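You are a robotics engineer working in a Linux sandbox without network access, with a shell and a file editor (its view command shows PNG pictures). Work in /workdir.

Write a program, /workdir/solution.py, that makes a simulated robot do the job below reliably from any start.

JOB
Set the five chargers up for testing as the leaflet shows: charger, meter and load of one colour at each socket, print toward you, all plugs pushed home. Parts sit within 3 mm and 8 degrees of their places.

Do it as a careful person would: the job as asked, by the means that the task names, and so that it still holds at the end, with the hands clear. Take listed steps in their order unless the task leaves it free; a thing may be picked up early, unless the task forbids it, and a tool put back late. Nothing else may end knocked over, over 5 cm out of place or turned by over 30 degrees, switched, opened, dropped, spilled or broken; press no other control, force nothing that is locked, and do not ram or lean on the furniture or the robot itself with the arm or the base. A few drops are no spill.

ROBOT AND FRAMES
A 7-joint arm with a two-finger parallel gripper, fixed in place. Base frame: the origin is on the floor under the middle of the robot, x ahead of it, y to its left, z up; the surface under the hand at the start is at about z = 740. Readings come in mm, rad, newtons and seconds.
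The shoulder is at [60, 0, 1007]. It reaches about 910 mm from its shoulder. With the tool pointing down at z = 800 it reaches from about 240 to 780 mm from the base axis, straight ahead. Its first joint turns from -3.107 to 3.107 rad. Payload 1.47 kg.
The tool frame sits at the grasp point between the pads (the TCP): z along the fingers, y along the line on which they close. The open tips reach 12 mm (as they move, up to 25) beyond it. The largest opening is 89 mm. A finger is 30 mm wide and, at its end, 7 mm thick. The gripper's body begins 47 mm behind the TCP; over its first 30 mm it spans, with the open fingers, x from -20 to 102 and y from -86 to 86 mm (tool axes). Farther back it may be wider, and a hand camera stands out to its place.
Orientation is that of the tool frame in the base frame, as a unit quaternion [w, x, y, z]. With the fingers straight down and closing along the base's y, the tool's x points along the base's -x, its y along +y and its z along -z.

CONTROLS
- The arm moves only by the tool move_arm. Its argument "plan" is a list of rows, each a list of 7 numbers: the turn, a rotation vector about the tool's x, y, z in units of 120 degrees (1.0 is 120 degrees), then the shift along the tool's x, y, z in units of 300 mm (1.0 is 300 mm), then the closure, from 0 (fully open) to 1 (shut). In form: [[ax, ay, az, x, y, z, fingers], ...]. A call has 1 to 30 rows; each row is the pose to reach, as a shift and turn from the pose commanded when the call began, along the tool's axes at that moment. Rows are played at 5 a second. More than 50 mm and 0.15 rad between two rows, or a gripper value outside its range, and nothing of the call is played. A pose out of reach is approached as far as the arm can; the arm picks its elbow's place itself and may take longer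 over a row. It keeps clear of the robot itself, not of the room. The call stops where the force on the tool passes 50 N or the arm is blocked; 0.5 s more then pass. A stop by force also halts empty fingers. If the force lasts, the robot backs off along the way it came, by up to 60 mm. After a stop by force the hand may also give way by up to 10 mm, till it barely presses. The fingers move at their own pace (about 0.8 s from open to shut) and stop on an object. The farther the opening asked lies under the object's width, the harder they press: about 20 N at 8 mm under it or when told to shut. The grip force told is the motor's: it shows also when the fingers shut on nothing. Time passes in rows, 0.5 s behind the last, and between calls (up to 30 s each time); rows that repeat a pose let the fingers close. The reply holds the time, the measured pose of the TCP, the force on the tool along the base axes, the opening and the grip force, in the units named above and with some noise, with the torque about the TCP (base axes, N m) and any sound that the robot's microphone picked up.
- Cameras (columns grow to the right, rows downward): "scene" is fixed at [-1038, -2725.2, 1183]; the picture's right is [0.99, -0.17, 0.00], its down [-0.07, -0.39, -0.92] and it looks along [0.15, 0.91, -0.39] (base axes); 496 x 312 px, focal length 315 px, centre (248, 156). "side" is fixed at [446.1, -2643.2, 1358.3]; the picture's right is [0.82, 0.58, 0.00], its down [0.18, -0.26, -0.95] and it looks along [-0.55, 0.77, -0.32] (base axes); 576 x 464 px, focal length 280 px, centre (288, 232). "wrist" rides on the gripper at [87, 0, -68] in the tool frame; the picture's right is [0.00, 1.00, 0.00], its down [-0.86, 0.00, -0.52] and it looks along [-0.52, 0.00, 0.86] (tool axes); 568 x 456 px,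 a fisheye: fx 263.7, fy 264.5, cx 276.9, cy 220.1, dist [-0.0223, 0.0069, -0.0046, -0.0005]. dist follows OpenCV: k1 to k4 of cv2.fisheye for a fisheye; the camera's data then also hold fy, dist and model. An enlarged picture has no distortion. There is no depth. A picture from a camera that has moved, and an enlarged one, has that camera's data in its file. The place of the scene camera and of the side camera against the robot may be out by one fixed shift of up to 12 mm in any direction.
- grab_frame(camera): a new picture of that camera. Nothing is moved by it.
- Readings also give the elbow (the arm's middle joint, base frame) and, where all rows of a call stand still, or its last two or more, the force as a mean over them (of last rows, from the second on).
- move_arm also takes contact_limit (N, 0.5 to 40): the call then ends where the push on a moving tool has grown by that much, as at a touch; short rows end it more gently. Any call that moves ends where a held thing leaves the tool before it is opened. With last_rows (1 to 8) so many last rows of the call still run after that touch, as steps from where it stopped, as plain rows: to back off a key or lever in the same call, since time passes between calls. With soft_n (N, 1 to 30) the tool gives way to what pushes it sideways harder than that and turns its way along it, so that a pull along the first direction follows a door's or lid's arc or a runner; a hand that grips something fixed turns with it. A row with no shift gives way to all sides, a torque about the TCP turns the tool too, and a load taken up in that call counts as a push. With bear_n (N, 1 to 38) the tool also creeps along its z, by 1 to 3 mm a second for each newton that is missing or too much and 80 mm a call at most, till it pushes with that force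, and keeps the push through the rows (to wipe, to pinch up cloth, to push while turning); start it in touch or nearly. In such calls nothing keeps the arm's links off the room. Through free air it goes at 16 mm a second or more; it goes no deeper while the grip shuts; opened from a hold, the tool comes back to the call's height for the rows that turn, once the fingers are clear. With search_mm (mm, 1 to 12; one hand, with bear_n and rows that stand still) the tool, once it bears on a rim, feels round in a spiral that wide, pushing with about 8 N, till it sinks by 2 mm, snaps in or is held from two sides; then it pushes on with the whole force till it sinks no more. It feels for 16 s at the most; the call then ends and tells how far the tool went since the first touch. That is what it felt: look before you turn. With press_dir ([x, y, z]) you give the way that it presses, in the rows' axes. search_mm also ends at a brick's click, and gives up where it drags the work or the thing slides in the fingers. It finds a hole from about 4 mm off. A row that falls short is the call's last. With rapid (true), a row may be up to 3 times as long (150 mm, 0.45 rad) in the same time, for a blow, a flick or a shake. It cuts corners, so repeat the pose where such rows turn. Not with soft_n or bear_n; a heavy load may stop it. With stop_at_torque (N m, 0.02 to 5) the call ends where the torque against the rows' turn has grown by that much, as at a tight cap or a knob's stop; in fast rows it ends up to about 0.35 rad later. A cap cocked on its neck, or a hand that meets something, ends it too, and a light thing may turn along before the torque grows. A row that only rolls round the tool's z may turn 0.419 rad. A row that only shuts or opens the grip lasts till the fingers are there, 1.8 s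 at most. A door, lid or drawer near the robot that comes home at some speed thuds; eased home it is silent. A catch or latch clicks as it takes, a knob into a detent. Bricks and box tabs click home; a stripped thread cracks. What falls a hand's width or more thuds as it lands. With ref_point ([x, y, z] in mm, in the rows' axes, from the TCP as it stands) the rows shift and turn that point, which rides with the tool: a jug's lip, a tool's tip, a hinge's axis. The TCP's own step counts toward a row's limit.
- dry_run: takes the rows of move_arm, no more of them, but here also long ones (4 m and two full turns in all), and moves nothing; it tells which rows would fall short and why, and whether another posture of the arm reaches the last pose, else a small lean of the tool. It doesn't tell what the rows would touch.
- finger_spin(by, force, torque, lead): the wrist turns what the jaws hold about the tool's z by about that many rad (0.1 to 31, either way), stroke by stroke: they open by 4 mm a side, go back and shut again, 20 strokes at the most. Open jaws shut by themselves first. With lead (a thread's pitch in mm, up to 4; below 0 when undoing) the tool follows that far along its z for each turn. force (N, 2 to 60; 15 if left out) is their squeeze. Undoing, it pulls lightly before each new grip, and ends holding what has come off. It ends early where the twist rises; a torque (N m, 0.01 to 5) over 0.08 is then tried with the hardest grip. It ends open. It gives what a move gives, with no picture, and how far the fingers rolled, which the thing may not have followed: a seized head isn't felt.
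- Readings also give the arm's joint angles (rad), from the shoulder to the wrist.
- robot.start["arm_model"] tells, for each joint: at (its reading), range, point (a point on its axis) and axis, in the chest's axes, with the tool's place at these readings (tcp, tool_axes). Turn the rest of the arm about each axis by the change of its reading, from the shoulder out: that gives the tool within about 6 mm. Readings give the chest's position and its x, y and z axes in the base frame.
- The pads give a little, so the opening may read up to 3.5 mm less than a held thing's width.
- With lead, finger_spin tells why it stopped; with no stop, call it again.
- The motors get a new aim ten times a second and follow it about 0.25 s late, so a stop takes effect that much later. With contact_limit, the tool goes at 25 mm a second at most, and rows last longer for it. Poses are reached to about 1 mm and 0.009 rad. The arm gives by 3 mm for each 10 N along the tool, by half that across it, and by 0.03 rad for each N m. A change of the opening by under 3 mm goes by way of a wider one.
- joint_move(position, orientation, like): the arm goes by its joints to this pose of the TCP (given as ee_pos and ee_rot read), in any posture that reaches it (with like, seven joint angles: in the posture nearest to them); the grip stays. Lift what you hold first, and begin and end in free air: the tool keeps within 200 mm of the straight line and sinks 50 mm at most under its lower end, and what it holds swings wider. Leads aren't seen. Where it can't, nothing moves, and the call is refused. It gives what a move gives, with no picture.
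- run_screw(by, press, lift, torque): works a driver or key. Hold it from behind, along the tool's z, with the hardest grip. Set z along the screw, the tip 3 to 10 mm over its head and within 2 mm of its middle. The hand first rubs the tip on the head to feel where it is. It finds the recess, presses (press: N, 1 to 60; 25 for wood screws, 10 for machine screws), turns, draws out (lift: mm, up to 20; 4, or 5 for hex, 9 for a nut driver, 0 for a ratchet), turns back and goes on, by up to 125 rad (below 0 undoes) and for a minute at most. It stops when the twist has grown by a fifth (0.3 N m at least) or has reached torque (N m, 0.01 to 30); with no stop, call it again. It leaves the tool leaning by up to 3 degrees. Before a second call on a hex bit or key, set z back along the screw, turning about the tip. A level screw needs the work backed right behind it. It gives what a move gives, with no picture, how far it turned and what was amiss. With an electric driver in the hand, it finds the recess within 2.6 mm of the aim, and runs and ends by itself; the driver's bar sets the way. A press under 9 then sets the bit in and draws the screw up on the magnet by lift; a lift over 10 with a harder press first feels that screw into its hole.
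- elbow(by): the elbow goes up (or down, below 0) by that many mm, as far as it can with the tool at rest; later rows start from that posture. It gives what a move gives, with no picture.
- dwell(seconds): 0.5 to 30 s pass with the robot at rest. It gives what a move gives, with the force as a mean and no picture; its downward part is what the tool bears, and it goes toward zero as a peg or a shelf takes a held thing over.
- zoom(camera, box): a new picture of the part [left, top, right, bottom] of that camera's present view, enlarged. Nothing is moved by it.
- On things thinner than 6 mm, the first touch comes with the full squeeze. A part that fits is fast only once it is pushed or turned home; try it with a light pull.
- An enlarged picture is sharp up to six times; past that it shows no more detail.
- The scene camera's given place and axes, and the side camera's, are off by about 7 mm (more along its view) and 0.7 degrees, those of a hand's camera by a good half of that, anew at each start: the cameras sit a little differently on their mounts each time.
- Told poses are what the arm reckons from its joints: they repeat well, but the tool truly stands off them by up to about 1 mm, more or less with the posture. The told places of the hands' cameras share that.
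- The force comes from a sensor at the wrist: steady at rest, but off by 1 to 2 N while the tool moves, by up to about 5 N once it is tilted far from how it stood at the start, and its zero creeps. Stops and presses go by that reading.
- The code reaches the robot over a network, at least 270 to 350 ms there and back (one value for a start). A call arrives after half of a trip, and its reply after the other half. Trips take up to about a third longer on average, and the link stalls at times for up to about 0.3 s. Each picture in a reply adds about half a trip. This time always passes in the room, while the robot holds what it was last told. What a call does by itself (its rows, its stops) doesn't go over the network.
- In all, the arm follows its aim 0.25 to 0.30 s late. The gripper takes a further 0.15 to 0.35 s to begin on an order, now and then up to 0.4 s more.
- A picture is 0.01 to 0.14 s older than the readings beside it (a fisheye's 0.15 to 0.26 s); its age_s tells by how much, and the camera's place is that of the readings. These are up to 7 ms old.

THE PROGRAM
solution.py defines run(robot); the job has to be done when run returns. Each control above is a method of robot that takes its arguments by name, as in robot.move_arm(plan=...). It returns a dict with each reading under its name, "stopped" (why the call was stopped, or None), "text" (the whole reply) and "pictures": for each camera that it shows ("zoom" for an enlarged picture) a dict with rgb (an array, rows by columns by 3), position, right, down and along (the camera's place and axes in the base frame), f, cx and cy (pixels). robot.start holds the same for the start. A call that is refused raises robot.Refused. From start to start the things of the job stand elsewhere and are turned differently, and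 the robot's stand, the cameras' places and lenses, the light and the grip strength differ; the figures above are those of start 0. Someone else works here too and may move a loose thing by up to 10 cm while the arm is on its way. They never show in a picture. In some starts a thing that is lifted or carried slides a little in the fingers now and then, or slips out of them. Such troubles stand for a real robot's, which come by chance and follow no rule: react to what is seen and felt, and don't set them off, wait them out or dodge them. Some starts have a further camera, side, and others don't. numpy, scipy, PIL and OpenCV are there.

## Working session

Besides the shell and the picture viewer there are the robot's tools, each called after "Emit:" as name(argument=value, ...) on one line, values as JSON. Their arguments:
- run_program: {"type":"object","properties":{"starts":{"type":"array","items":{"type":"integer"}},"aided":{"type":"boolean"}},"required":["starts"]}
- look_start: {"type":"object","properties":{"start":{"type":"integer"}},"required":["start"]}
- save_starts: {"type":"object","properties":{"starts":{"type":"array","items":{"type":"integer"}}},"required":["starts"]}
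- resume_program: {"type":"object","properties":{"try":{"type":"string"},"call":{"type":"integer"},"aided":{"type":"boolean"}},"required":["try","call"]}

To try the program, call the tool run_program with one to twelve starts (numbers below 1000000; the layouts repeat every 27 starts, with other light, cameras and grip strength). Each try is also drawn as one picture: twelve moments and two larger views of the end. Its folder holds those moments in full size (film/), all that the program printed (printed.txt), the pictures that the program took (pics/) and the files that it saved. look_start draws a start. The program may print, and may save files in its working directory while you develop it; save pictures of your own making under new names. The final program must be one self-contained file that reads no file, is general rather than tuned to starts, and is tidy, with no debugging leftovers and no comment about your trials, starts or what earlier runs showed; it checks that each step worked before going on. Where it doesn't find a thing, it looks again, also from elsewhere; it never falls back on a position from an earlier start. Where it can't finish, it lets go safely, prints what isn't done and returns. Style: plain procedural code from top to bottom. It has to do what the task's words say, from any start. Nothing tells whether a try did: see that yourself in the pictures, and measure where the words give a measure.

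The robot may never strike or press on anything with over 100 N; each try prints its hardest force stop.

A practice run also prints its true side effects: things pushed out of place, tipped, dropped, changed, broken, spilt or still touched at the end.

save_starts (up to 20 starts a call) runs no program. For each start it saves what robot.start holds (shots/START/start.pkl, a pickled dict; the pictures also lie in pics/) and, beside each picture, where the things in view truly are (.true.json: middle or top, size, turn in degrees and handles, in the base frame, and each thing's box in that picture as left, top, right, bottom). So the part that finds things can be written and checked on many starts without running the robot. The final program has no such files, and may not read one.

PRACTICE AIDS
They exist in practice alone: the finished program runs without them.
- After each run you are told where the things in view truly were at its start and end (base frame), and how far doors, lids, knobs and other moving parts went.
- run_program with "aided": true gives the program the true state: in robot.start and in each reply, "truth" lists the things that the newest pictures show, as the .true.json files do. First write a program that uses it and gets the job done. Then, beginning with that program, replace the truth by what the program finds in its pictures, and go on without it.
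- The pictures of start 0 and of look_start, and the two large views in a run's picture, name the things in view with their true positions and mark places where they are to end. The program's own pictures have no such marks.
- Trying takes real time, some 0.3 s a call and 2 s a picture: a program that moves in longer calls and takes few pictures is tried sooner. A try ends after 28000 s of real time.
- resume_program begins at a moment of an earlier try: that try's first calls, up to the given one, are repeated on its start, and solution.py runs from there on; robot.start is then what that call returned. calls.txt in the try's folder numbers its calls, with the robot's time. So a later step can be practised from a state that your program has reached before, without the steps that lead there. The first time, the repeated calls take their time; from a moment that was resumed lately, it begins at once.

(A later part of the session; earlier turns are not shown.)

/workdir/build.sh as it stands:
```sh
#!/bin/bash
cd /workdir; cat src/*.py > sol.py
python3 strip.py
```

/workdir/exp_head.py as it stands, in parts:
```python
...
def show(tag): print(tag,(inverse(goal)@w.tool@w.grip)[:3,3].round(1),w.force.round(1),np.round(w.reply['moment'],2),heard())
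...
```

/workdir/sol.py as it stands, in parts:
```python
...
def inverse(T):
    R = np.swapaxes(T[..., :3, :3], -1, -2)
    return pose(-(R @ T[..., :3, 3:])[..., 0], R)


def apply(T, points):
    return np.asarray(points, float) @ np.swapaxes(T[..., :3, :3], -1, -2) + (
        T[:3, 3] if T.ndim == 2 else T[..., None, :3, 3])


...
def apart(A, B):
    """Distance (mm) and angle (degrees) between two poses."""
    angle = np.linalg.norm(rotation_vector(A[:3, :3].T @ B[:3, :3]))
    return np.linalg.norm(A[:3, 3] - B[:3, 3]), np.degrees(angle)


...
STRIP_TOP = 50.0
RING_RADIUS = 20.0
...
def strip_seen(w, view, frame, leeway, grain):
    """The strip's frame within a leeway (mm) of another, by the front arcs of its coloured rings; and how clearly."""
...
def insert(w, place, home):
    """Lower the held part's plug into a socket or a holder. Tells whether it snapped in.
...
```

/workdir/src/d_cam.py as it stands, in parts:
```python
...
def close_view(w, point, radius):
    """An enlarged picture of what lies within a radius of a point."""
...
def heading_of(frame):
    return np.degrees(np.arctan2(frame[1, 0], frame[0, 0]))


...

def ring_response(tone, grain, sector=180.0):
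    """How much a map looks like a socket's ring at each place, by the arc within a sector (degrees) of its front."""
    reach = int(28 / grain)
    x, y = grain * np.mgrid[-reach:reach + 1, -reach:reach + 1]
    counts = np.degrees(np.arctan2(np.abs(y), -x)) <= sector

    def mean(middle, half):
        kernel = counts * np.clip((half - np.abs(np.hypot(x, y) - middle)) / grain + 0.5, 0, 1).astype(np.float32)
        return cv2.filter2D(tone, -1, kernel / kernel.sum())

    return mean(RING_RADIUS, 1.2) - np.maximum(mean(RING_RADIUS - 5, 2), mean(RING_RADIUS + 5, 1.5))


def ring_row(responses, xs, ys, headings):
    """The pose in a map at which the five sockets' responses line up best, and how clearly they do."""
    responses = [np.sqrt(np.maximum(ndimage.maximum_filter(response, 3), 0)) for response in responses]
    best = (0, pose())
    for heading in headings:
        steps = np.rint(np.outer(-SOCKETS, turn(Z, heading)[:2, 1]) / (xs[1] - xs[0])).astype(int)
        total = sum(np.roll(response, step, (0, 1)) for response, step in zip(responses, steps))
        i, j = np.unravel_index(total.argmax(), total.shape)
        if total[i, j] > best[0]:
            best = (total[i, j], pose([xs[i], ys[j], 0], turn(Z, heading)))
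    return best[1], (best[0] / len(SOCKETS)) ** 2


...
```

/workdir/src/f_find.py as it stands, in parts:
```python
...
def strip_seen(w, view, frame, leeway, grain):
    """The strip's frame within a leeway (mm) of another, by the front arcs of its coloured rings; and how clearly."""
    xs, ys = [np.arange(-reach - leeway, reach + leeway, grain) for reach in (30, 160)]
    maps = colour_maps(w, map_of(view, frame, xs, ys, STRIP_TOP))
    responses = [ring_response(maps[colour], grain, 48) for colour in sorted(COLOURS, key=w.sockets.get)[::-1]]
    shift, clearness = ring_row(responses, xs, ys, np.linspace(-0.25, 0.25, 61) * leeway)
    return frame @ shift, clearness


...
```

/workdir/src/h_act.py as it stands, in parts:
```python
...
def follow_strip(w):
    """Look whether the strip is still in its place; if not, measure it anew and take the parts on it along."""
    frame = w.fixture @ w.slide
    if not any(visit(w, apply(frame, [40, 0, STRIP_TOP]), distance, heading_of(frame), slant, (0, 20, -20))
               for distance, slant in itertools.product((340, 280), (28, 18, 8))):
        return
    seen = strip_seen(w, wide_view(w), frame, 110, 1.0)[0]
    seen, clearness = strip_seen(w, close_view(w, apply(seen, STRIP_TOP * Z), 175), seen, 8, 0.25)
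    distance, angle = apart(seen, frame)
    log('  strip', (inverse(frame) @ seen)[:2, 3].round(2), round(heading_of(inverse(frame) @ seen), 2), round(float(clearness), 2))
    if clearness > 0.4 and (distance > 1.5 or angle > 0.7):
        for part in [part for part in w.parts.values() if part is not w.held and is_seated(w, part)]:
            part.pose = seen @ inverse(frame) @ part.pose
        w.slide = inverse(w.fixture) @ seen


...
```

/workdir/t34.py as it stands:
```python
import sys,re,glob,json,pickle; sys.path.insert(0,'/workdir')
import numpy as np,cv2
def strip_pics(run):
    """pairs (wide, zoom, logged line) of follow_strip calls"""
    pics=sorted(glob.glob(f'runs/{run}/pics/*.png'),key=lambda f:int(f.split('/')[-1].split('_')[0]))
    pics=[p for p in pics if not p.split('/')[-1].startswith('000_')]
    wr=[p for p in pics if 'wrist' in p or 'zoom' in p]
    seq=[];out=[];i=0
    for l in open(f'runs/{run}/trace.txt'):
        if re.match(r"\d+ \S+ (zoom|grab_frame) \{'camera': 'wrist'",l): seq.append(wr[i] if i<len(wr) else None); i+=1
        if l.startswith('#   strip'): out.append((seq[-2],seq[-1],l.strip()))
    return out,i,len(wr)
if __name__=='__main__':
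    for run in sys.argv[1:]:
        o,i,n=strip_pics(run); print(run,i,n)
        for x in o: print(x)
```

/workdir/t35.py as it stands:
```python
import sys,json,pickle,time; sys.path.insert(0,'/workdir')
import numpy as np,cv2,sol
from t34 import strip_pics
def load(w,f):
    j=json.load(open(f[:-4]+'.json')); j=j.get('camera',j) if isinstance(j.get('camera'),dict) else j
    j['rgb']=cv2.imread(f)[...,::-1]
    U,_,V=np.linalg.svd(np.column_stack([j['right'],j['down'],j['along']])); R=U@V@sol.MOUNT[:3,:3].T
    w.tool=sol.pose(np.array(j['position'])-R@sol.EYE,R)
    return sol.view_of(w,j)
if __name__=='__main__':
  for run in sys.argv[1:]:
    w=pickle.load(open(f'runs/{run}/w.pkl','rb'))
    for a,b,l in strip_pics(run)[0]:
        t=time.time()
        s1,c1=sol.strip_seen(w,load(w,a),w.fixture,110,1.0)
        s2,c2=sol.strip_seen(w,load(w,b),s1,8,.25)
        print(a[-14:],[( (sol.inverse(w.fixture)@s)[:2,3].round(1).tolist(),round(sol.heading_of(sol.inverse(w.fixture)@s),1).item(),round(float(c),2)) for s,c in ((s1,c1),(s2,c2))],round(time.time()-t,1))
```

View /workdir/v/m1.png

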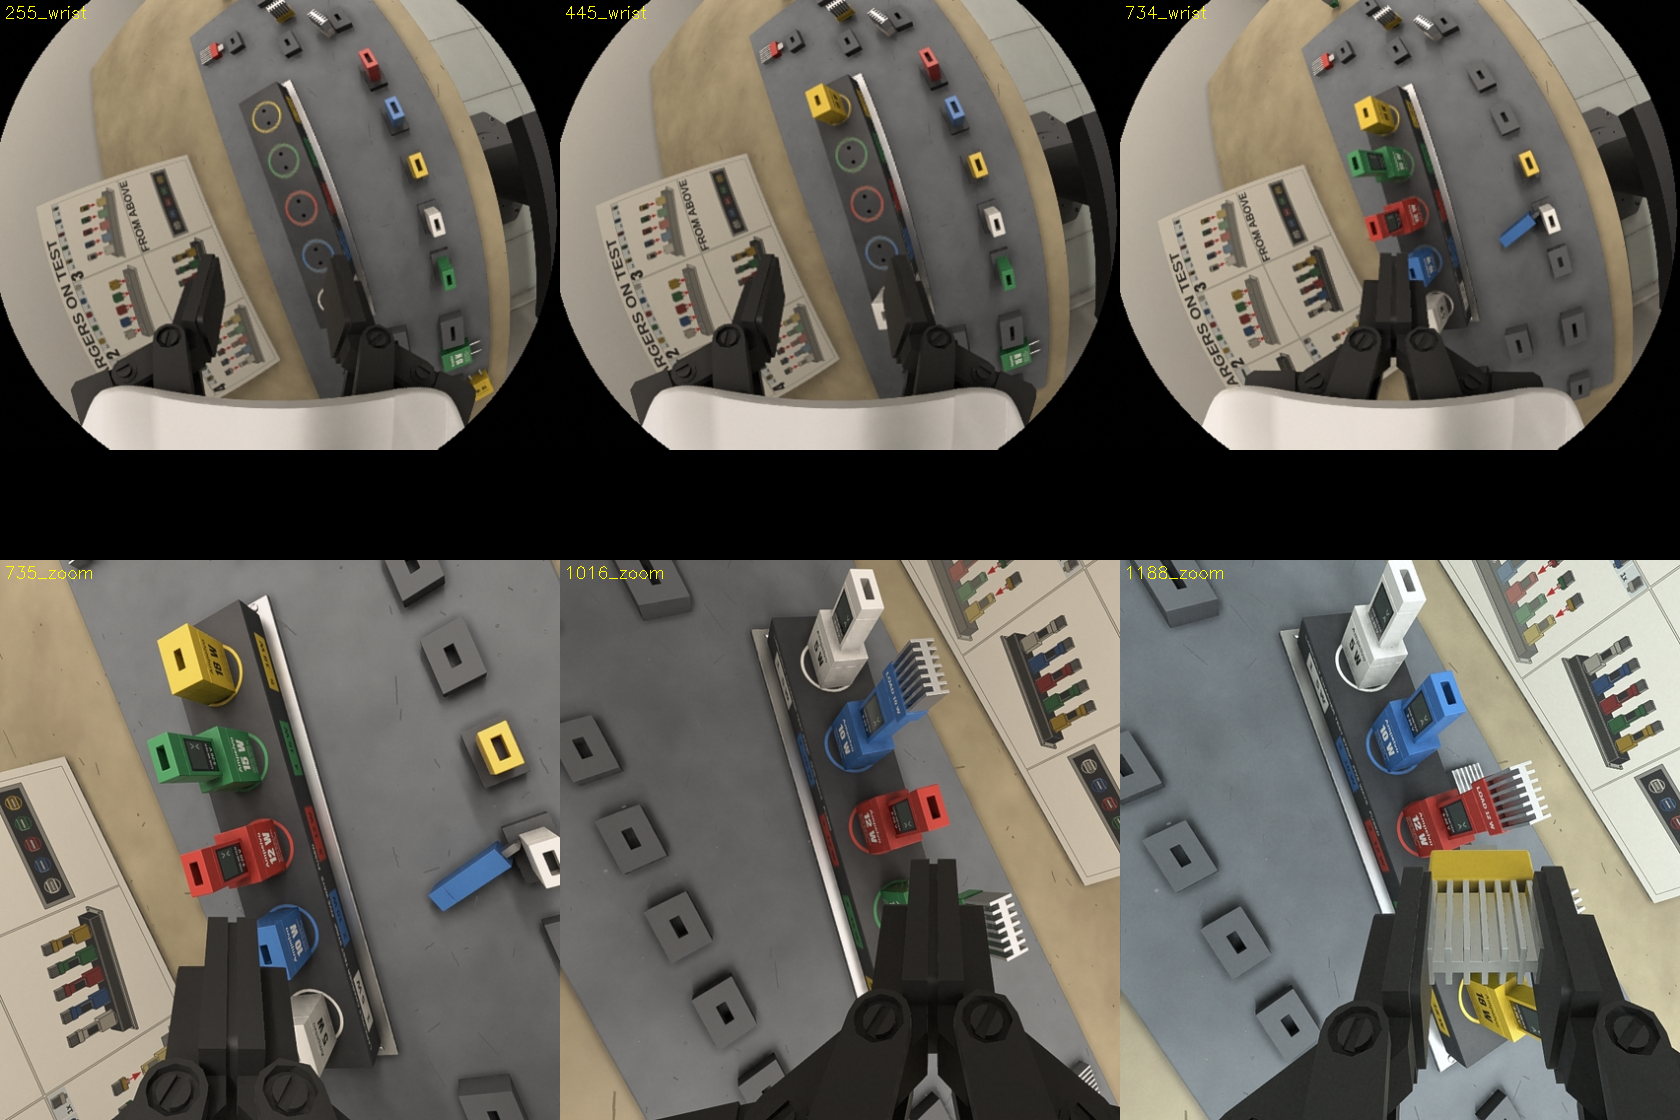

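```bash
cd /workdir && python3 - <<'E'
import re
p='src/d_cam.py'; s=open(p).read()
old=s[s.index('def ring_response'):s.index('def ring_row')]
new='''def ring_response(tone, grain, sector=180.0):
    """How much a map looks like a socket's ring at each place; it has to stand free within a sector of its front."""
    reach = int(28 / grain)
    x, y = grain * np.mgrid[-reach:reach + 1, -reach:reach + 1]
    front = np.degrees(np.arctan2(np.abs(y), -x)) <= sector

    def mean(middle, half, counts):
        kernel = counts * np.clip((half - np.abs(np.hypot(x, y) - middle)) / grain + 0.5, 0, 1).astype(np.float32)
        return cv2.filter2D(tone, -1, kernel / kernel.sum())

    ring = np.minimum(mean(RING_RADIUS, 1.2, front), mean(RING_RADIUS, 1.2, True))
    return ring - np.maximum(mean(RING_RADIUS - 5, 2, front), mean(RING_RADIUS + 5, 1.5, front))


'''
open(p,'w').write(s.replace(old,new))
E
./build.sh && timeout 500 python3 t35.py 038_start111 038_start131
```

```text
/255_wrist.png [([45.0, -248.0], 22.9, 0.03), ([29.1, -304.7], 23.6, 0.02)] 1.0
/284_wrist.png [([-1.0, 0.0], -0.9, 0.08), ([0.8, 1.0], -0.1, 0.15)] 1.0
/302_wrist.png [([-17.0, -252.0], -4.6, 0.03), ([-19.2, -253.8], -6.6, 0.01)] 1.0
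/317_wrist.png [([0.0, 0.0], -0.9, 0.12), ([0.5, 0.5], 0.1, 0.57)] 1.0
/445_wrist.png [([-30.0, -8.0], -2.7, 0.05), ([-9.9, -1.2], -3.1, 0.26)] 1.1
/451_wrist.png [([-30.0, -7.0], -2.7, 0.05), ([-9.4, -1.2], -3.3, 0.09)] 1.0
/608_wrist.png [([-29.0, -1.0], -2.7, 0.27), ([-10.2, -1.4], -3.1, 0.57)] 1.0
/734_wrist.png [([-16.0, 0.0], -7.3, 0.23), ([4.0, 0.5], -6.9, 0.6)] 1.0
/888_wrist.png [([-15.0, 0.0], -7.3, 0.26), ([4.3, -0.7], -7.2, 0.6)] 1.0
1015_wrist.png [([-27.0, 2.0], -11.0, 0.18), ([-8.6, -0.3], -10.9, 0.37)] 1.1
/370_wrist.png [([-6.0, -4.0], -0.9, 0.15), ([-12.2, -1.7], -2.9, 0.36)] 1.0
/591_wrist.png [([-31.0, -1.0], -3.7, 0.34), ([-12.5, -1.2], -4.0, 0.43)] 1.0
/715_wrist.png [([-20.0, 1.0], -8.3, 0.23), ([0.2, -0.7], -7.9, 0.5)] 1.0
/851_wrist.png [([-19.0, 3.0], -8.3, 0.23), ([0.7, -0.6], -7.9, 0.46)] 1.0
/990_wrist.png [([-29.0, -4.0], -11.0, 0.16), ([-9.9, 0.2], -10.9, 0.21)] 1.0
1047_wrist.png [([4.0, -2.0], -5.5, 0.11), ([7.5, -2.3], -3.6, 0.08)] 1.0
1110_wrist.png [([-28.0, 3.0], -11.0, 0.19), ([-10.3, -0.4], -11.3, 0.26)] 1.0
1148_wrist.png [([-29.0, 0.0], -11.0, 0.29), ([-10.4, -1.1], -11.1, 0.44)] 1.1
1187_wrist.png [([-28.0, 4.0], -11.0, 0.19), ([-10.3, -0.5], -11.3, 0.26)] 1.0
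```

```bash
cd /workdir && cat > t36.py <<'E'
import sys,json,pickle,time; sys.path.insert(0,'/workdir')
import numpy as np,cv2,sol
from t34 import strip_pics
from t35 import load
for run in sys.argv[1:]:
    w=pickle.load(open(f'runs/{run}/w.pkl','rb'))
    for a,b,l in strip_pics(run)[0]:
        t=time.time(); v=load(w,b)
        s1,c1=sol.strip_seen(w,v,w.fixture,80,0.6)
        s2,c2=sol.strip_seen(w,v,s1,4,.25)
        print(b[-14:],[( (sol.inverse(w.fixture)@s)[:2,3].round(1).tolist(),round(sol.heading_of(sol.inverse(w.fixture)@s),1).item(),round(float(c),2)) for s,c in ((s1,c1),(s2,c2))],round(time.time()-t,1))
E
timeout 500 python3 t36.py 038_start111 038_start131
```

```text
s/256_zoom.png [([-0.8, -0.0], -0.0, 0.24), ([-0.3, 0.2], 0.3, 0.24)] 1.0
s/285_zoom.png [([-0.2, 1.2], -0.7, 0.14), ([0.8, 1.2], -0.3, 0.15)] 1.0
s/303_zoom.png [([1.0, -0.6], -0.0, 0.34), ([0.5, -0.1], -0.3, 0.34)] 1.0
s/318_zoom.png [([0.4, 0.6], -0.0, 0.56), ([0.6, 0.6], 0.1, 0.57)] 1.0
s/446_zoom.png [([-9.8, -1.2], -3.3, 0.29), ([-9.8, -1.2], -3.2, 0.29)] 1.1
s/452_zoom.png [([-9.2, -1.8], -4.0, 0.1), ([-9.4, -1.3], -3.4, 0.1)] 1.0
s/609_zoom.png [([-10.4, -1.2], -3.3, 0.56), ([-10.2, -1.5], -3.0, 0.57)] 1.0
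s/735_zoom.png [([4.0, -0.0], -6.7, 0.56), ([4.1, 0.5], -6.9, 0.59)] 1.1
s/889_zoom.png [([4.6, -0.6], -7.3, 0.55), ([4.4, -0.6], -7.0, 0.59)] 1.0
/1016_zoom.png [([-8.0, -0.6], -10.7, 0.35), ([-8.4, -0.3], -10.9, 0.37)] 1.0
s/371_zoom.png [([-12.8, -1.8], -4.0, 0.45), ([-12.5, -1.6], -4.0, 0.47)] 1.1
s/592_zoom.png [([-12.8, -1.2], -4.0, 0.42), ([-12.3, -1.2], -3.9, 0.43)] 1.0
s/716_zoom.png [([0.4, -0.6], -8.0, 0.44), ([0.4, -0.6], -7.9, 0.5)] 1.0
s/852_zoom.png [([0.4, -0.6], -8.0, 0.43), ([0.6, -0.6], -7.8, 0.45)] 1.0
s/991_zoom.png [([-9.2, -0.0], -11.3, 0.2), ([-9.7, 0.1], -11.1, 0.21)] 1.0
/1048_zoom.png [([-9.8, -0.6], -11.3, 0.22), ([-9.9, -1.1], -11.1, 0.24)] 1.0
/1111_zoom.png [([-10.4, -0.6], -11.3, 0.24), ([-10.4, -0.4], -11.4, 0.26)] 1.0
/1149_zoom.png [([-10.4, -0.6], -11.3, 0.38), ([-10.3, -1.1], -11.2, 0.44)] 1.0
/1188_zoom.png [([-10.4, -0.6], -11.3, 0.24), ([-10.4, -0.6], -11.3, 0.26)] 1.0
```

```bash
cd /workdir && python3 - <<'E'
p='src/h_act.py'; s=open(p).read()
old=s[s.index("    seen = strip_seen(w, wide_view"):s.index("    distance, angle = apart(seen, frame)")]
new='''    view = close_view(w, apply(frame, STRIP_TOP * Z), 200)
    seen, clearness = strip_seen(w, view, strip_seen(w, view, frame, 90, 0.6)[0], 4, 0.25)
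'''
s=s.replace(old,new).replace("if clearness > 0.4 and (distance > 1.5 or angle > 0.7):","if clearness > 0.2 and (distance > 2 or angle > 0.8):")
open(p,'w').write(s)
p='src/f_find.py'; s=open(p).read()
s=s.replace("by the front arcs of its coloured rings; and how clearly.","from its coloured rings, and how clearly they show.")
open(p,'w').write(s)
E
./build.sh; cat src/g_plan.py; cat t29.py
```

```text
# ---------------------------------------------------------------- planning the moves

STAND_OFF = 60.0
STEEPEST = 66.0
AWKWARD = 2.5
CEILINGS = (0.8, 3.6, 5.5, 8.0, 16.0)
PLACES = {'goal': SimpleNamespace(cost=0.0, lean_weight=1.6, onward=()),
          'holder': SimpleNamespace(cost=1.5, lean_weight=0.6, onward=('goal',)),
          'flat': SimpleNamespace(cost=1.5, lean_weight=0.4, onward=('goal', 'holder'))}


@functools.cache
def grasps_of(kind):
    """The ways to hold a part, in families of one width and opening: tool poses in the part's frame, with costs."""
    model, families = KINDS[kind], []
    for zone, axis in itertools.product(range(len(model.body[0])), range(3)):
        centre, half, closing = model.body[0][zone, :3, 3], model.body[1][zone], np.eye(3)[axis]
        u, v = np.delete(np.eye(3), axis, 0)
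        face = np.array([a * u + b * v for a in np.arange(0.5 - half @ u, half @ u)
                         for b in np.arange(0.5 - half @ v, half @ v)])
        spots = np.array(list(itertools.product(range(-18, 19, 6), [0], np.arange(-22, 23, 2.0))))
        tools, costs, headings = [], [], []
        for heading, (sign, angle) in enumerate(itertools.product((1, -1), range(0, 360, 10))):
            ahead = turn(closing, angle) @ v
            R = np.column_stack([np.cross(sign * closing, ahead), sign * closing, ahead])
            local = face @ R - spots[:, None]
            touch = (np.abs(local[..., 0]) < 15) & (local[..., 2] < -0.5) & (local[..., 2] > -37)
            area = touch.sum(1)
            middle = centre + touch @ face / np.maximum(area, 1)[:, None]
            cost = (3 * (1 - ramp(area, 60, min(520, 0.9 * len(face)))) ** 2 + 0.06 * np.hypot(*middle.T[:2])
                    + 0.01 * np.abs(middle[:, 2] - 0.6 * model.height) + 0.02 * np.abs(spots[:, 0]) + 0.5 * (axis > 0))
            tools.append(pose(centre + (spots - fingertip(2 * half[axis]) * Z) @ R.T, R)[area > 70])
            costs.append(cost[area > 70])
            headings.append(np.full(len(costs[-1]), heading))
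        tools, costs, headings = map(np.concatenate, (tools, costs, headings))
        rest = tuple(np.delete(array, zone, 0) for array in model.solid)
        free = ((clearance(tools, hand(2 * half[axis]), rest, 1) > 0.45)
                & (clearance(tools, PALM, model.solid, 9) > 8))
        families += [SimpleNamespace(width=2 * half[axis], opening=2 * half[axis] + slack, tools=tools[free],
                                     costs=costs[free] + extra, headings=headings[free])
                     for slack, extra in ((14, 0.0), (7, 0.8)) if free.any()]
    return families


def swept(shape, distance):
    """Boxes of the hand, drawn out backward along the tool."""
    return shifted(shape[0], -distance / 2 * Z), shape[1] + distance / 2 * Z


def with_hand_cost(cost, tools, family, room, lean_weight, ceiling):
    """Costs raised by each tool pose's lean and nearness to the room; infinite over the ceiling or without room."""
    lean = np.degrees(np.arccos(np.clip(-tools[:, 2, 2], -1, 1)))
    cost = cost + np.where(lean < STEEPEST, lean_weight * (lean / 60) ** 2, np.inf)
    for shape, least, roomy in ((fingers(family.width), 1.3, 3.0),
                                (swept(fingers(family.opening), STAND_OFF), 1.3, 4.0),
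                                (swept(joined(PALM, CAMERA), STAND_OFF), 6.0, 16.0)):
        alive = cost < ceiling
        gaps = clearance(tools[alive], shape, room, roomy)
        cost[alive] += np.where(gaps < least, np.inf, 0.5 * ((roomy - gaps) / (roomy - least)) ** 2)
    return np.where(cost < ceiling, cost, np.inf)


def cheapest(costs, labels, count):
    """The indices of the cheapest few finite entries of each label."""
    order = np.lexsort((costs, labels))
    rank = np.arange(len(order)) - np.searchsorted(labels[order], labels[order])
    return order[(rank < count) & np.isfinite(costs[order])]


def goal_of(w, part):
    below = sum(KINDS[kind].height for kind in itertools.takewhile(lambda kind: kind != part.kind, KINDS))
    return w.fixture @ w.slide @ pose([0, w.sockets[part.colour], STRIP_TOP + below], FACING)


def stack_of(w, colour):
    return [w.parts[kind, colour] for kind in KINDS]


def is_due(w, part):
    """Whether a part's turn has come: all parts of the earlier kinds are in."""
    earlier = list(KINDS)[:list(KINDS).index(part.kind)]
    return not part.done and all(other.done for other in w.parts.values() if other.kind in earlier)


def is_seated(w, part):
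    """Whether a part stands at its goal with the plug entered, home or not."""
    if part.pose is None:
        return False
    goal = goal_of(w, part)
    x, y, z = (inverse(goal) @ part.pose)[:3, 3]
    return np.hypot(x, y) < 4 and z < KINDS[part.kind].plug - 3 and apart(goal, part.pose)[1] < 10


def free_spots(w, part):
    """A few points on the board that have room all round."""
    room, spots = obstacles(w, part), []
    points = apply(w.fixture, list(itertools.product(range(-170, 71, 10), range(-360, 361, 10), [BOARD_TOP])))
    space = point_gaps(points, (room[0][2:], room[1][2:])).min(1)
    merit = np.minimum(space, 60) - 0.06 * np.abs(np.linalg.norm((points - w.shoulder)[:, :2], axis=1) - 470)
    for index in np.argsort(-merit):
        if space[index] > 42 and len(spots) < 4 and all(np.linalg.norm(points[index] - s) > 90 for s in spots):
            spots.append(points[index])
    return spots


def places_for(w, part, T, sort):
    """Poses at which a part, now at T, may be put: its 'goal', the free 'holder's, or free spots to lie 'flat'."""
    model = KINDS[part.kind]
    if sort == 'goal':
        return goal_of(w, part)[None]
    if sort == 'holder':
        kinds = ['charger'] if part.kind == 'charger' else ['meter', 'load']
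        poses = [w.fixture @ pose([x, y, HOLDER_SIZE[kind][2]], turn(Z, heading))
                 for kind in kinds for x, y in HOLDERS[kind] for heading in (-90, 90)]
        room = joined(placed(w.fixture, w.leaflet), *loose_shapes(w, part))
        poses = [P for P in poses if clearance(P, model.solid, room)[0] > 4 and (w.held or apart(P, T)[0] > 10)]
    else:
        sides = [turn(X, 90), turn(X, -90)] + [turn(Y, -90 * np.sign(T[2, 0]))] * int(abs(T[2, 0]) > 0.7)
        lying = [w.fixture[:3, :3] @ turn(Z, heading) @ side for heading in range(0, 360, 30) for side in sides]
        poses = [pose(spot + np.abs(R[2]) @ model.body[1][0] * Z - R @ Z * (model.height - model.plug) / 2, R)
                 for spot in free_spots(w, part) for R in lying]
    return np.array(poses)


def posture_to_take(w, tool, room):
    return best_posture(w, np.array([backed(tool, STAND_OFF), tool, raised(tool, STAND_OFF)]), room)


def posture_to_put(w, tool, room):
    return best_posture(w, np.array([raised(tool, STAND_OFF), tool, backed(tool, STAND_OFF)]), room)


def is_bent(q, least):
    """Whether there is a posture, and its wrist is bent down by at least so much."""
    return q is not None and q[5] > least


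def best_move(w, part, T, sorts, ceiling, held=None):
    """The cheapest grasp and place with which a part at T gets on toward its goal; or None.

    A place other than the goal counts only if the part can go on from there, with the whole cost under the ceiling.
    `held` is a family of just the grasp that has been made.
    """
    room, options = obstacles(w, part), []
    places = {sort: places_for(w, part, T, sort) for sort in sorts if PLACES[sort].cost < ceiling}
    for family in [held] if held else grasps_of(part.kind):
        costs = family.costs + part.failures * 0.4 * w.dice.random(72)[family.headings]
        costs = costs if held else with_hand_cost(costs, T @ family.tools, family, room, 0.5, ceiling)
        keep = cheapest(costs, family.headings, 14)
        for sort, poses in places.items():
            if len(poses) and len(keep):
                effort = PLACES[sort].cost + (sort != 'goal') * np.linalg.norm(poses[:, :3, 3] - T[:3, 3], axis=1) / 900
                effort += 0.2 * (poses[:, 2, 1] > 0.5)
                total = with_hand_cost((effort[:, None] + costs[keep]).ravel(),
                                       (poses[:, None] @ family.tools[keep]).reshape(-1, 4, 4),
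                                       family, room, PLACES[sort].lean_weight, ceiling).reshape(len(poses), -1)
                options += [(row[i], family, keep[i], sort, n) for n, row in enumerate(total)
                            for i in cheapest(row, family.headings[keep], 1)]
    out_of_reach, dead_ends = set(), set()
    for cost, family, index, sort, n in sorted(options, key=lambda option: option[0]):
        grasp, place, key = family.tools[index], places[sort][n], (id(family), family.headings[index])
        if key in out_of_reach or (sort, n) in dead_ends or len(dead_ends) > 3 * ceiling:
            continue
        least_bend = STRAIGHT_WRIST if cost + AWKWARD > ceiling else -np.inf
        if not held and not is_bent(posture_to_take(w, T @ grasp, room), least_bend):
            out_of_reach.add(key)
        elif is_bent(posture_to_put(w, place @ grasp, room), least_bend):
            onward, left = PLACES[sort].onward, ceiling - cost
            if not onward or any(best_move(w, part, place, onward, top) for top in sorted({min(0.8, left), left})):
                return SimpleNamespace(part=part, cost=cost, family=family, grasp=grasp, sort=sort, place=place)
            dead_ends.add((sort, n))
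    return None


def lying_on(w, part):
    """The other parts that would be lifted along with a part."""
    above = raised(part.pose, np.array([8.0, 20.0, 35.0, 50.0]))
    return [other for other in w.parts.values() if other is not part and other.pose is not None and not other.done
            and clearance(above, KINDS[part.kind].solid, placed(other.pose, KINDS[other.kind].solid)).min() < -2.5]


def next_move(w, due):
    """A move that brings one of the parts that are due on, or else one that clears a neighbour out of its way."""
    due = sorted(due, key=lambda part: (part.failures, -part.moves))
    for ceiling, part in itertools.product(CEILINGS, due):
        for sorts in [('goal', 'holder')] + [('flat',)] * (ceiling > 5):
            plan = None if lying_on(w, part) else best_move(w, part, part.pose, sorts, ceiling)
            if plan:
                return plan
    for part in due:
        others = [other for other in w.parts.values()
                  if other.pose is not None and not other.done and other is not part]
        others = sorted(others, key=lambda other: np.linalg.norm(middle_of(other) - middle_of(part)))
        for other in lying_on(w, part) or [other for other in others[:3] if other.moves < 3]:
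            plan = best_move(w, other, other.pose, ('holder', 'flat'), CEILINGS[-1])
            if plan:
                return plan
    return None
import sys,numpy as np,sol,time
from sol import *
from lay import layout
np.set_printoptions(precision=2,suppress=True,linewidth=200)
# dry-run of the whole plan: are all the routes found?
for run in sys.argv[1:]:
    w=layout(run); bad=0; n=0; worst=0
    if missing_parts(w): print(run,'missing'); continue
    for i in range(40):
        due=[p for p in w.parts.values() if is_due(w,p)]
        if not due: break
        plan=next_move(w,due)
        if not plan: print('stall'); break
        part=plan.part; w.opening=plan.family.opening; t=time.time()
        q=posture_to_take(w,part.pose@plan.grasp,obstacles(w,part)); r=route(w,q); n+=1
        if r is None: bad+=1; print('no way to take',name(part),q)
        w.joints=q; w.held=part; w.grip=inverse(plan.grasp); w.opening=plan.family.width
        o=postures(w,raised(part.pose@plan.grasp,60)); w.joints=o[np.abs(o-q).max(1).argmin()]
        q=posture_to_put(w,plan.place@plan.grasp,obstacles(w)); r=route(w,q)
        if r is None: bad+=1; print('no way to put',name(part),q)
        worst=max(worst,time.time()-t)
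        o=postures(w,backed(plan.place@plan.grasp,60)); w.joints=o[np.abs(o-q).max(1).argmin()]
        w.held=None; part.pose=plan.place; part.moves+=1; part.done=plan.sort=='goal'
    print(run,n,'moves',bad,'bad',round(worst,1),flush=True)
```

```bash
cd /workdir && cat src/c_arm.py
```

```text
# ---------------------------------------------------------------- the arm

FULL_OPENING = 88.8
TIGHTEST_ELBOW = 2.85
STRAIGHT_WRIST = 0.25
JOINT_STIFFNESS = np.array([1.5, 1.5, 1.0, 1.0, 1.0, 0.8, 0.8]) * 1e6
CLUTTER_HEIGHT = 62.0
ELBOW_ROOM = 25.0
TOOL_DOWN = np.diag([-1.0, 1.0, -1.0])
EYE = np.array([87.0, 0.0, -68.0])
GAZE = unit(np.array([-0.5173, 0.0, 0.8558]))
MOUNT = pose(EYE, np.column_stack([Y, np.cross(GAZE, Y), GAZE]))
PALM = boxes((-25, 25, -51, 51, -85, -46), (-36, 36, -51, 51, -150, -85), (-57, -33, -18, 18, -120, -77),
             (-42, 42, -52, 42, -290, -150))
CAMERA = boxes((74, 110, -17, 17, -102, -64), (30, 80, -8, 8, -130, -88))


def fingertip(opening):
    """How far the tips reach beyond the TCP; the fingers swing on an arc."""
    return -34.5 + np.sqrt(59.6 ** 2 - (opening / 2 - 7.0) ** 2)


def fingers(opening):
    tip, side = fingertip(opening), opening / 2
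    spans = [(16, 0, 7, -39, 0), (9, 7, 14, -48, -8), (14, 3, 19, -62, -38), (8, 14, 30, -72, -44),
             (8, 28, 45, -95, -58)]
    return boxes(*[(-x, x, s * (side + y0), s * (side + y1), tip + z0, tip + z1)
                   for x, y0, y1, z0, z1 in spans for s in (-1, 1)])


def hand(opening):
    return joined(fingers(opening), PALM, CAMERA)


def forward(w, q):
    """Tool poses, joint points and joint axes at joint angles q (n by 7)."""
    T, points, axes = pose(np.tile(w.chest, (len(q), 1))), [], []
    for point, axis, angle in zip(w.arm['point'], unit(w.arm['axis']), (q - w.arm['at']).T):
        points.append(T[:, :3, :3] @ point + T[:, :3, 3])
        axes.append(T[:, :3, :3] @ axis)
        R = spin(axis, angle)
        T = T @ pose(point - R @ point, R)
    return T @ pose(w.arm['tcp'], w.arm['tool_axes'].T), np.stack(points, 1), np.stack(axes, 1)


def angle_about(axis, a, b):
    return np.arctan2(dot(axis, np.cross(a, b)), dot(a, b) - dot(a, axis) * dot(b, axis))


def angles_giving(axis, a, b, value):
    """The two turns of a about the axis after which its product with b has the value (nan if none)."""
    fixed = dot(a, axis) * dot(b, axis)
    cosine = (value - fixed) / (np.hypot(dot(a, b) - fixed, dot(axis, np.cross(a, b))) + 1e-12)
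    spread = np.arccos(np.where(np.abs(cosine) <= 1, cosine, np.nan))
    return angle_about(axis, a, b) + np.stack([spread, -spread])


def postures(w, tool):
    """All joint angles that reach a tool pose, in closed form for a sweep of the last joint."""
    p, k, (low, high) = w.arm['point'], unit(w.arm['axis']), w.arm['range'].T
    whole = shifted(tool, -w.chest) @ inverse(pose(w.arm['tcp'], w.arm['tool_axes'].T))
    q7 = np.linspace(low[6], high[6], 160) - w.arm['at'][6]
    undo = spin(k[6], -q7)
    R6, reach = whole[:3, :3] @ undo, apply(whole, undo @ (p[5] - p[6]) + p[6]) - p[0]
    fore, upper = p[5] - p[3], p[0] - p[3]
    q4 = angles_giving(k[3], fore, upper, (fore @ fore + upper @ upper - dot(reach, reach)) / 2)[1]
    R4, out = spin(k[3], q4), unit(reach)
    folded = unit(R4 @ fore - upper)
    R3 = spin(unit(np.cross(folded, out)), np.arccos(np.clip(dot(folded, out), -1, 1)))
    R3 = spin(out, angles_giving(out, R3 @ R4 @ k[4], R6 @ k[5], k[4] @ k[5])) @ R3
    q2 = angles_giving(k[1], k[2], k[0], R3 @ k[2] @ k[0])
    q1 = angle_about(k[0], spin(k[1], q2) @ k[2], R3 @ k[2])
    q3 = angle_about(k[2], k[1], spin(k[1], -q2) @ spin(k[0], -q1) @ R3 @ k[1])
    rest = np.swapaxes(R3 @ R4, -1, -2) @ R6
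    q5 = angle_about(k[4], k[5], rest @ k[5])
    q6 = angle_about(k[5], k[4], spin(k[4], -q5) @ rest @ k[4])
    q = np.stack(np.broadcast_arrays(q1, q2, q3, q4, q5, q6, q7), -1).reshape(-1, 7) + w.arm['at']
    q = (q + np.pi) % (2 * np.pi) - np.pi
    return q[((q > low + 0.08) & (q < high - 0.08)).all(1) & (q[:, 3] < TIGHTEST_ELBOW)]


def best_posture(w, tools, room):
    """Joint angles for the first of some tool poses, from which the others follow by small changes; or None."""
    tools = tools.reshape(-1, 4, 4)
    q = postures(w, tools[0])
    if not len(q):
        return None
    points = forward(w, q)[1]
    swivel = angle_about(unit(points[:, 5] - w.shoulder), Z, points[:, 3] - w.shoulder)
    margin = np.minimum(q - w.arm['range'][:, 0], w.arm['range'][:, 1] - q)
    cost = (swivel ** 2 + 8 * (np.maximum(0.45 - margin, 0) ** 2).sum(1) + 0.08 * np.abs(q[:, [2, 4]]).sum(1)
            + 0.04 * np.abs(q - w.joints).sum(1) + 0.8 * (q[:, 5] < STRAIGHT_WRIST))
    order = np.argsort(cost)
    q = q[order[np.abs(swivel[order]) < 1.4][:60]]
    q = first = q[link_gaps(w, q, room) > 0] if len(q) else q
    for tool in tools[1:]:
        others = postures(w, tool)
        if not len(others) or not len(q):
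            return None
        change = np.abs(q[:, None] - others).max(2)
        q = others[change.argmin(1)]
        good = (change.min(1) < 0.7) & (link_gaps(w, q, room) > 0)
        q, first = q[good], first[good]
    return first[0] if len(first) else None


def link_gaps(w, q, room):
    """The room to spare (mm) between the arm and its surroundings, the hand and itself, at joint angles q."""
    T, points, axes = forward(w, q)
    elbow, wrist = points[:, 3], points[:, 5]
    bend = wrist - 343 * axes[:, 4]
    share = np.linspace(0, 1, 6)[:, None, None]
    upper = np.swapaxes(w.shoulder + share * (elbow - w.shoulder), 0, 1)
    fore = np.swapaxes(bend + share * (wrist - bend), 0, 1)
    base = np.broadcast_to(w.shoulder - np.outer([80, 160, 240], Z), (len(q), 3, 3))
    off_room = point_gaps(np.concatenate([upper[:, 3:], fore], 1), room).min((1, 2)) - 68
    body = apply(inverse(T), np.concatenate([base, upper, fore[:, :4]], 1))
    off_hand = point_gaps(body, hand(FULL_OPENING)).min((1, 2)) - 58
    unfolded = np.linalg.norm(wrist[:, None] - np.concatenate([base, upper[:, :2]], 1), axis=2).min(1) - 135
    return np.min([off_room, off_hand, unfolded], 0)


def pushing_way(w):
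    """The direction in which the springy arm has to be sent so that it presses straight down."""
    tool, points, axes = forward(w, w.joints[None])
    levers = np.cross(axes[0], tool[0, :3, 3] - points[0])
    return -unit((levers.T / JOINT_STIFFNESS) @ levers[:, 2] + 0.2 * Z)


def note(w, reply):
    """Keep the readings of a reply, count the plugs that snapped in, and note the socket at which any popped out."""
    a, b, c, d = reply['ee_rot']
    w.tool = pose(reply['ee_pos'], Rotation.from_quat([b, c, d, a]).as_matrix())
    w.joints, w.force = np.array(reply['joint angles']), np.array(reply['force'])
    w.opening, w.squeeze, w.reply = reply['width'], reply['gripper_force'], reply
    sounds = reply['text'].partition('heard')[2].partition('\n')[0]
    w.snaps += sounds.count('snap')
    if 'pop' in sounds and w.sockets:
        across = apply(inverse(w.fixture @ w.slide), w.tool[:3, 3])[1]
        w.popped[min(w.sockets, key=lambda colour: abs(w.sockets[colour] - across))] += sounds.count('pop')
    return reply


def play(w, path, **options):
    """Lead the tool through some poses. Returns why it was stopped, or None."""
    rows = [[*map(float, rotation_vector(step[:3, :3]) / np.radians(120)), *map(float, step[:3, 3] / 300), w.closure]
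            for step in inverse(w.tool) @ path]
    return note(w, w.robot.move_arm(plan=rows, **options))['stopped']


def straight(start, target, pace=15.0, rest=2):
    """The poses along a straight line, a pace (mm) apart, with the last one repeated."""
    step = inverse(start) @ target
    step = np.r_[step[:3, 3], rotation_vector(step[:3, :3])]
    count = int(np.clip(np.ceil(max(np.linalg.norm(step[:3]) / pace, np.linalg.norm(step[3:]) / 0.1)), 1, 30 - rest))
    return start @ nudge(np.outer(np.minimum(np.arange(1, count + rest + 1) / count, 1), step))


def check_hold(w, stopped):
    if w.held and (w.opening < w.width - 4 or 'left the tool' in (stopped or '')):
        raise Trouble(f'the {name(w.held)} slipped out of the fingers')


def move(w, target, pace=15.0, rest=2, **options):
    """Move the tool along a straight line. Returns why it was stopped, or None."""
    stopped = play(w, straight(w.tool, target, pace, rest), **options)
    check_hold(w, stopped)
    return stopped


def reach(w, target, within):
    """Move the tool to a pose in free air, stopping at any touch, and correct what it falls short by."""
    for _ in range(3):
        stopped = move(w, target, contact_limit=5.0)
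        distance, angle = apart(w.tool, target)
        if stopped:
            raise Trouble(f'a move was stopped: {stopped}')
        if distance < within and angle < within:
            return
    if distance > within + 2 or angle > within + 2:
        raise Trouble(f'the arm fell short by {distance:.0f} mm and {angle:.0f} degrees')


def set_opening(w, opening):
    w.closure = float(np.clip(1 - opening / FULL_OPENING, 0, 1))
    move(w, w.tool, rest=3)


def backed(tool, distance):
    return tool @ pose([0, 0, -distance])


def carried_shape(w):
    shape = hand(max(w.opening, 0))
    return joined(shape, placed(w.grip, KINDS[w.held.kind].solid)) if w.held else shape


def gaps_at(w, q, room):
    return clearance(forward(w, q.reshape(-1, 7))[0], carried_shape(w), room)


def swing_is_clear(w, start, end, room, margin):
    """Whether a swing of the joints keeps the hand off the room, and near the straight line as the arm demands."""
    q = start + np.linspace(0, 1, int(np.abs(end - start).max() / 0.03) + 3)[:, None] * (end - start)
    path = forward(w, q)[0][:, :3, 3]
    bulge = np.linalg.norm(np.cross(path - path[0], unit(path[-1] - path[0])), axis=1).max()
    if bulge > 170 or path[:, 2].min() < min(path[0, 2], path[-1, 2]) - 40 or gaps_at(w, q, room).min() <= margin:
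        return False
    spare = link_gaps(w, q, obstacles(w))
    return spare.min() > min(3, spare[0], spare[-1]) - 3


def swing(w, q):
    """Go by the joints to a posture. Tells whether the arm took that order."""
    tool = forward(w, q[None])[0][0]
    b, c, d, a = map(float, Rotation.from_matrix(tool[:3, :3]).as_quat())
    try:
        reply = w.robot.joint_move(position=tool[:3, 3].tolist(), orientation=[a, b, c, d], like=q.tolist())
    except w.robot.Refused:
        log('refused', w.joints.round(2), q.round(2))
        return False
    check_hold(w, note(w, reply)['stopped'])
    if reply['stopped']:
        raise Trouble(f"a move was stopped: {reply['stopped']}")
    return True


def keep_to(w, stops):
    """Swing from posture to posture. Tells whether the arm stayed on that way to its end.

    A swing that the arm refuses is made in short pieces, and a refused piece along a straight line.
    """
    while stops:
        stop = stops.pop(0)
        change = np.abs(stop - w.joints).max()
        if change > 0.003 and not swing(w, stop):
            if change > 0.55:
                stops[:0] = np.linspace(w.joints, stop, int(change / 0.45) + 2)[1:]
                continue
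            reach(w, forward(w, stop[None])[0][0], 5.0)
            log('led', w.joints.round(2))
        if stops and np.abs(stop - w.joints).max() > 0.3:
            log('strayed', w.joints.round(2), stop.round(2))
            return False
    return True


def open_air(w):
    """The room, with a layer over the table for the things that may be lying there unseen."""
    return joined(obstacles(w), placed(pose([0, 0, w.table + CLUTTER_HEIGHT]), TABLE))


def drawn_in(w, q):
    """The posture with the hand high over the robot, on the side where it is at q."""
    wrist = forward(w, q[None])[1][0, 5] - w.shoulder
    return np.array([np.arctan2(wrist[1], wrist[0]), -0.3, 0.0, 1.85, 0.0, 1.55, q[6]])


def ways_up(w, q):
    """The postures in the open air to which the arm can rise from q: straight up, or drawn in over the robot."""
    tool, high, ups = forward(w, q[None])[0][0], drawn_in(w, q), [q]
    for height in (50.0, 100.0, 160.0):
        others = postures(w, raised(tool, height))
        ups += [others[np.abs(others - q).max(1).argmin()]] if len(others) else []
    margin = min(10, gaps_at(w, q, obstacles(w))[0] - 2)

    def reached(up):
        return (gaps_at(w, up, open_air(w))[0] > ELBOW_ROOM + 1
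                and (up is q or swing_is_clear(w, q, up, obstacles(w), margin)))

    ups = list(filter(reached, ups + [q + 0.4 * (high - q), high]))
    return ups or list(itertools.islice(filter(reached, q + 0.6 * w.dice.random((80, 7)) * (high - q)), 3))


def detours(w, ups, downs):
    """Ways from one set of postures to another, as lists of stops: first straight ones, low before high, then bent."""
    pairs = sorted(itertools.product(range(len(ups)), range(len(downs))), key=lambda pair: (max(pair), sum(pair)))
    for (a, b), pieces in itertools.product(pairs, (1, 2, 4)):
        yield [ups[a], *np.linspace(ups[a], downs[b], pieces + 1)[1:-1], downs[b]]
    for a, b in itertools.islice(itertools.cycle(pairs[::-1]), 60):
        vias = [end + w.dice.random(7) * (drawn_in(w, end) - end) for end in (ups[a], downs[b])]
        yield [ups[a], vias[0], (vias[0] + vias[1]) / 2, vias[1], downs[b]]


def route(w, q):
    """The lowest clear way to a posture, as a list of postures to swing to; or None."""
    room, ups = open_air(w), ways_up(w, w.joints)
    if not ups:
        raise Trouble('the hand is hemmed in')
    for stops in detours(w, ups, ways_up(w, q)):
        if all(swing_is_clear(w, p, r, room, ELBOW_ROOM) for p, r in zip(stops, stops[1:])):
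            return stops[stops[0] is w.joints:] + [q] * (stops[-1] is not q)
    return None


def travel(w, q):
    """Bring the arm to a posture through the open air, planning anew where it strays. Tells whether it got there."""
    for _ in range(5):
        stops = None if q is None else route(w, q)
        if stops is None or keep_to(w, stops):
            return stops is not None
    return False
```

```bash
cd /workdir && cat lay.py; grep -n "no clear way" -B6 runs/038_start111/trace.txt | cut -c1-220 | head -60
```

```text
import sys,re,pickle,ast; sys.path.insert(0,'/workdir')
import numpy as np
import sol
def layout(run):
    w=pickle.load(open(f'/workdir/runs/{run}/w.pkl','rb'))
    for p in w.parts.values(): p.pose=None; p.done=False; p.moves=p.failures=0; p.last_seen=None
    for l in open(f'/workdir/runs/{run}/log.txt'):
        m=re.match(r'found (\w+) (\w+) \S+ \d (\(.*\))',l)
        if m and w.parts[m.group(2),m.group(1)].pose is None:
            mid,_,z,_,pr=ast.literal_eval(m.group(3)); z=sol.unit(np.array(z)); y=-np.array(pr); y=sol.unit(y-z*(y@z))
            R=np.column_stack([np.cross(y,z),y,z])
            w.parts[m.group(2),m.group(1)].pose=w.fixture@sol.pose(np.array(mid)-z*sol.KINDS[m.group(2)].height/2,R)
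    w.held=None; w.snaps=0; w.popped=dict.fromkeys(sol.COLOURS,0); w.closure=0.0; w.plan=None; w.setbacks=w.stalls=0; w.inspections={}; w.slide=np.eye(4); w.retreat=None
    return w
226-208 385.5 joint_move {'like': [-0.91, 0.1, -0.09, 2.12, 0.24, 0.97, 1.25]} [341.9, -375.0, 901.3] [0.088, -0.362, 0.927, 0.033] [-0.951, 0.098, -0.054, 2.124, 0.234, 0.965, 1.255] [-0.4, -0.3, -0.3] 88.9  
227-209 386.9 dwell {'seconds': 0.5} [342.2, -375.0, 901.7] [0.087, -0.364, 0.927, 0.032]  [-0.2, 0.0, 0.2] 88.9  
228-210 None zoom {'camera': 'wrist', 'box': [206, 149, 350, 294]} None None  None None  
229-# found white load 0.78 3 ([-124.0, -225.0, 37.0], 'z', [-0.0, -0.0, 1.0], 'print', [0.96, 0.29, 0.0])
230-# 387 blue charger -> goal cost 2.7 36.0 50.0 [50, 40]
231-211 397.2 move_arm {'rows': 4, 'to': [0.0, 0.0, 0.0, 0.44]} [342.2, -375.0, 901.7] [0.087, -0.364, 0.927, 0.032]  [-0.6, -0.3, 0.2] 49.9  
232:# PRINT Setback: there is no clear way to the blue charger.
--
557-      TRUE black test strip (503.0, -115.0, 769.0, -90.0, 0) -> (494.0, -116.0, 769.0, -93.0, 0)
558-385 759.4 move_arm {'rows': 5, 'to': [-0.7, -33.4, 8.7, 1.0]} [554.1, -263.1, 783.3] [-0.004, 0.708, -0.706, -0.003]  [-0.1, -0.1, 0.2] 0.0  
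559-      TRUE yellow wall charger (486.0, -245.0, 804.0, -93.0, 3) -> (487.0, -245.0, 804.0, -93.0, 1)
560-386 763.5 move_arm {'rows': 16, 'to': [-0.7, -10.1, -201.6, 1.0]} [563.6, -265.3, 985.2] [0.002, -0.704, 0.71, -0.001]  [-0.4, 0.2, 0.2] 0.0  
561-# 764 blue charger -> goal cost 2.8 36.0 50.0 [50, 40]
562-387 769.7 move_arm {'rows': 4, 'to': [0.0, 0.0, 0.0, 0.44]} [563.6, -265.3, 985.1] [0.002, -0.704, 0.71, -0.001]  [-0.4, 0.0, -0.1] 50.3  
563:# PRINT Setback: there is no clear way to the blue charger.
--
566-390 776.2 dwell {'seconds': 0.5} [442.9, -77.9, 1005.3] [-0.021, -0.499, 0.82, -0.281]  [-0.1, -0.3, 0.4] 50.3  
567-391 None grab_frame {'camera': 'wrist'} None None  None None  
568-392 None zoom {'camera': 'wrist', 'box': [164, 25, 424, 285]} None None  None None  
569-#   strip [-8.91 -1.84] -3.2 0.37
570-# 776 blue charger -> goal cost 2.7 36.0 50.0 [50, 40]
571-393 782.9 move_arm {'rows': 4, 'to': [0.0, 0.0, 0.0, 0.44]} [442.8, -77.9, 1005.3] [-0.021, -0.499, 0.82, -0.281]  [-0.3, -0.3, 0.6] 50.3  
572:# PRINT Setback: there is no clear way to the blue charger.
```

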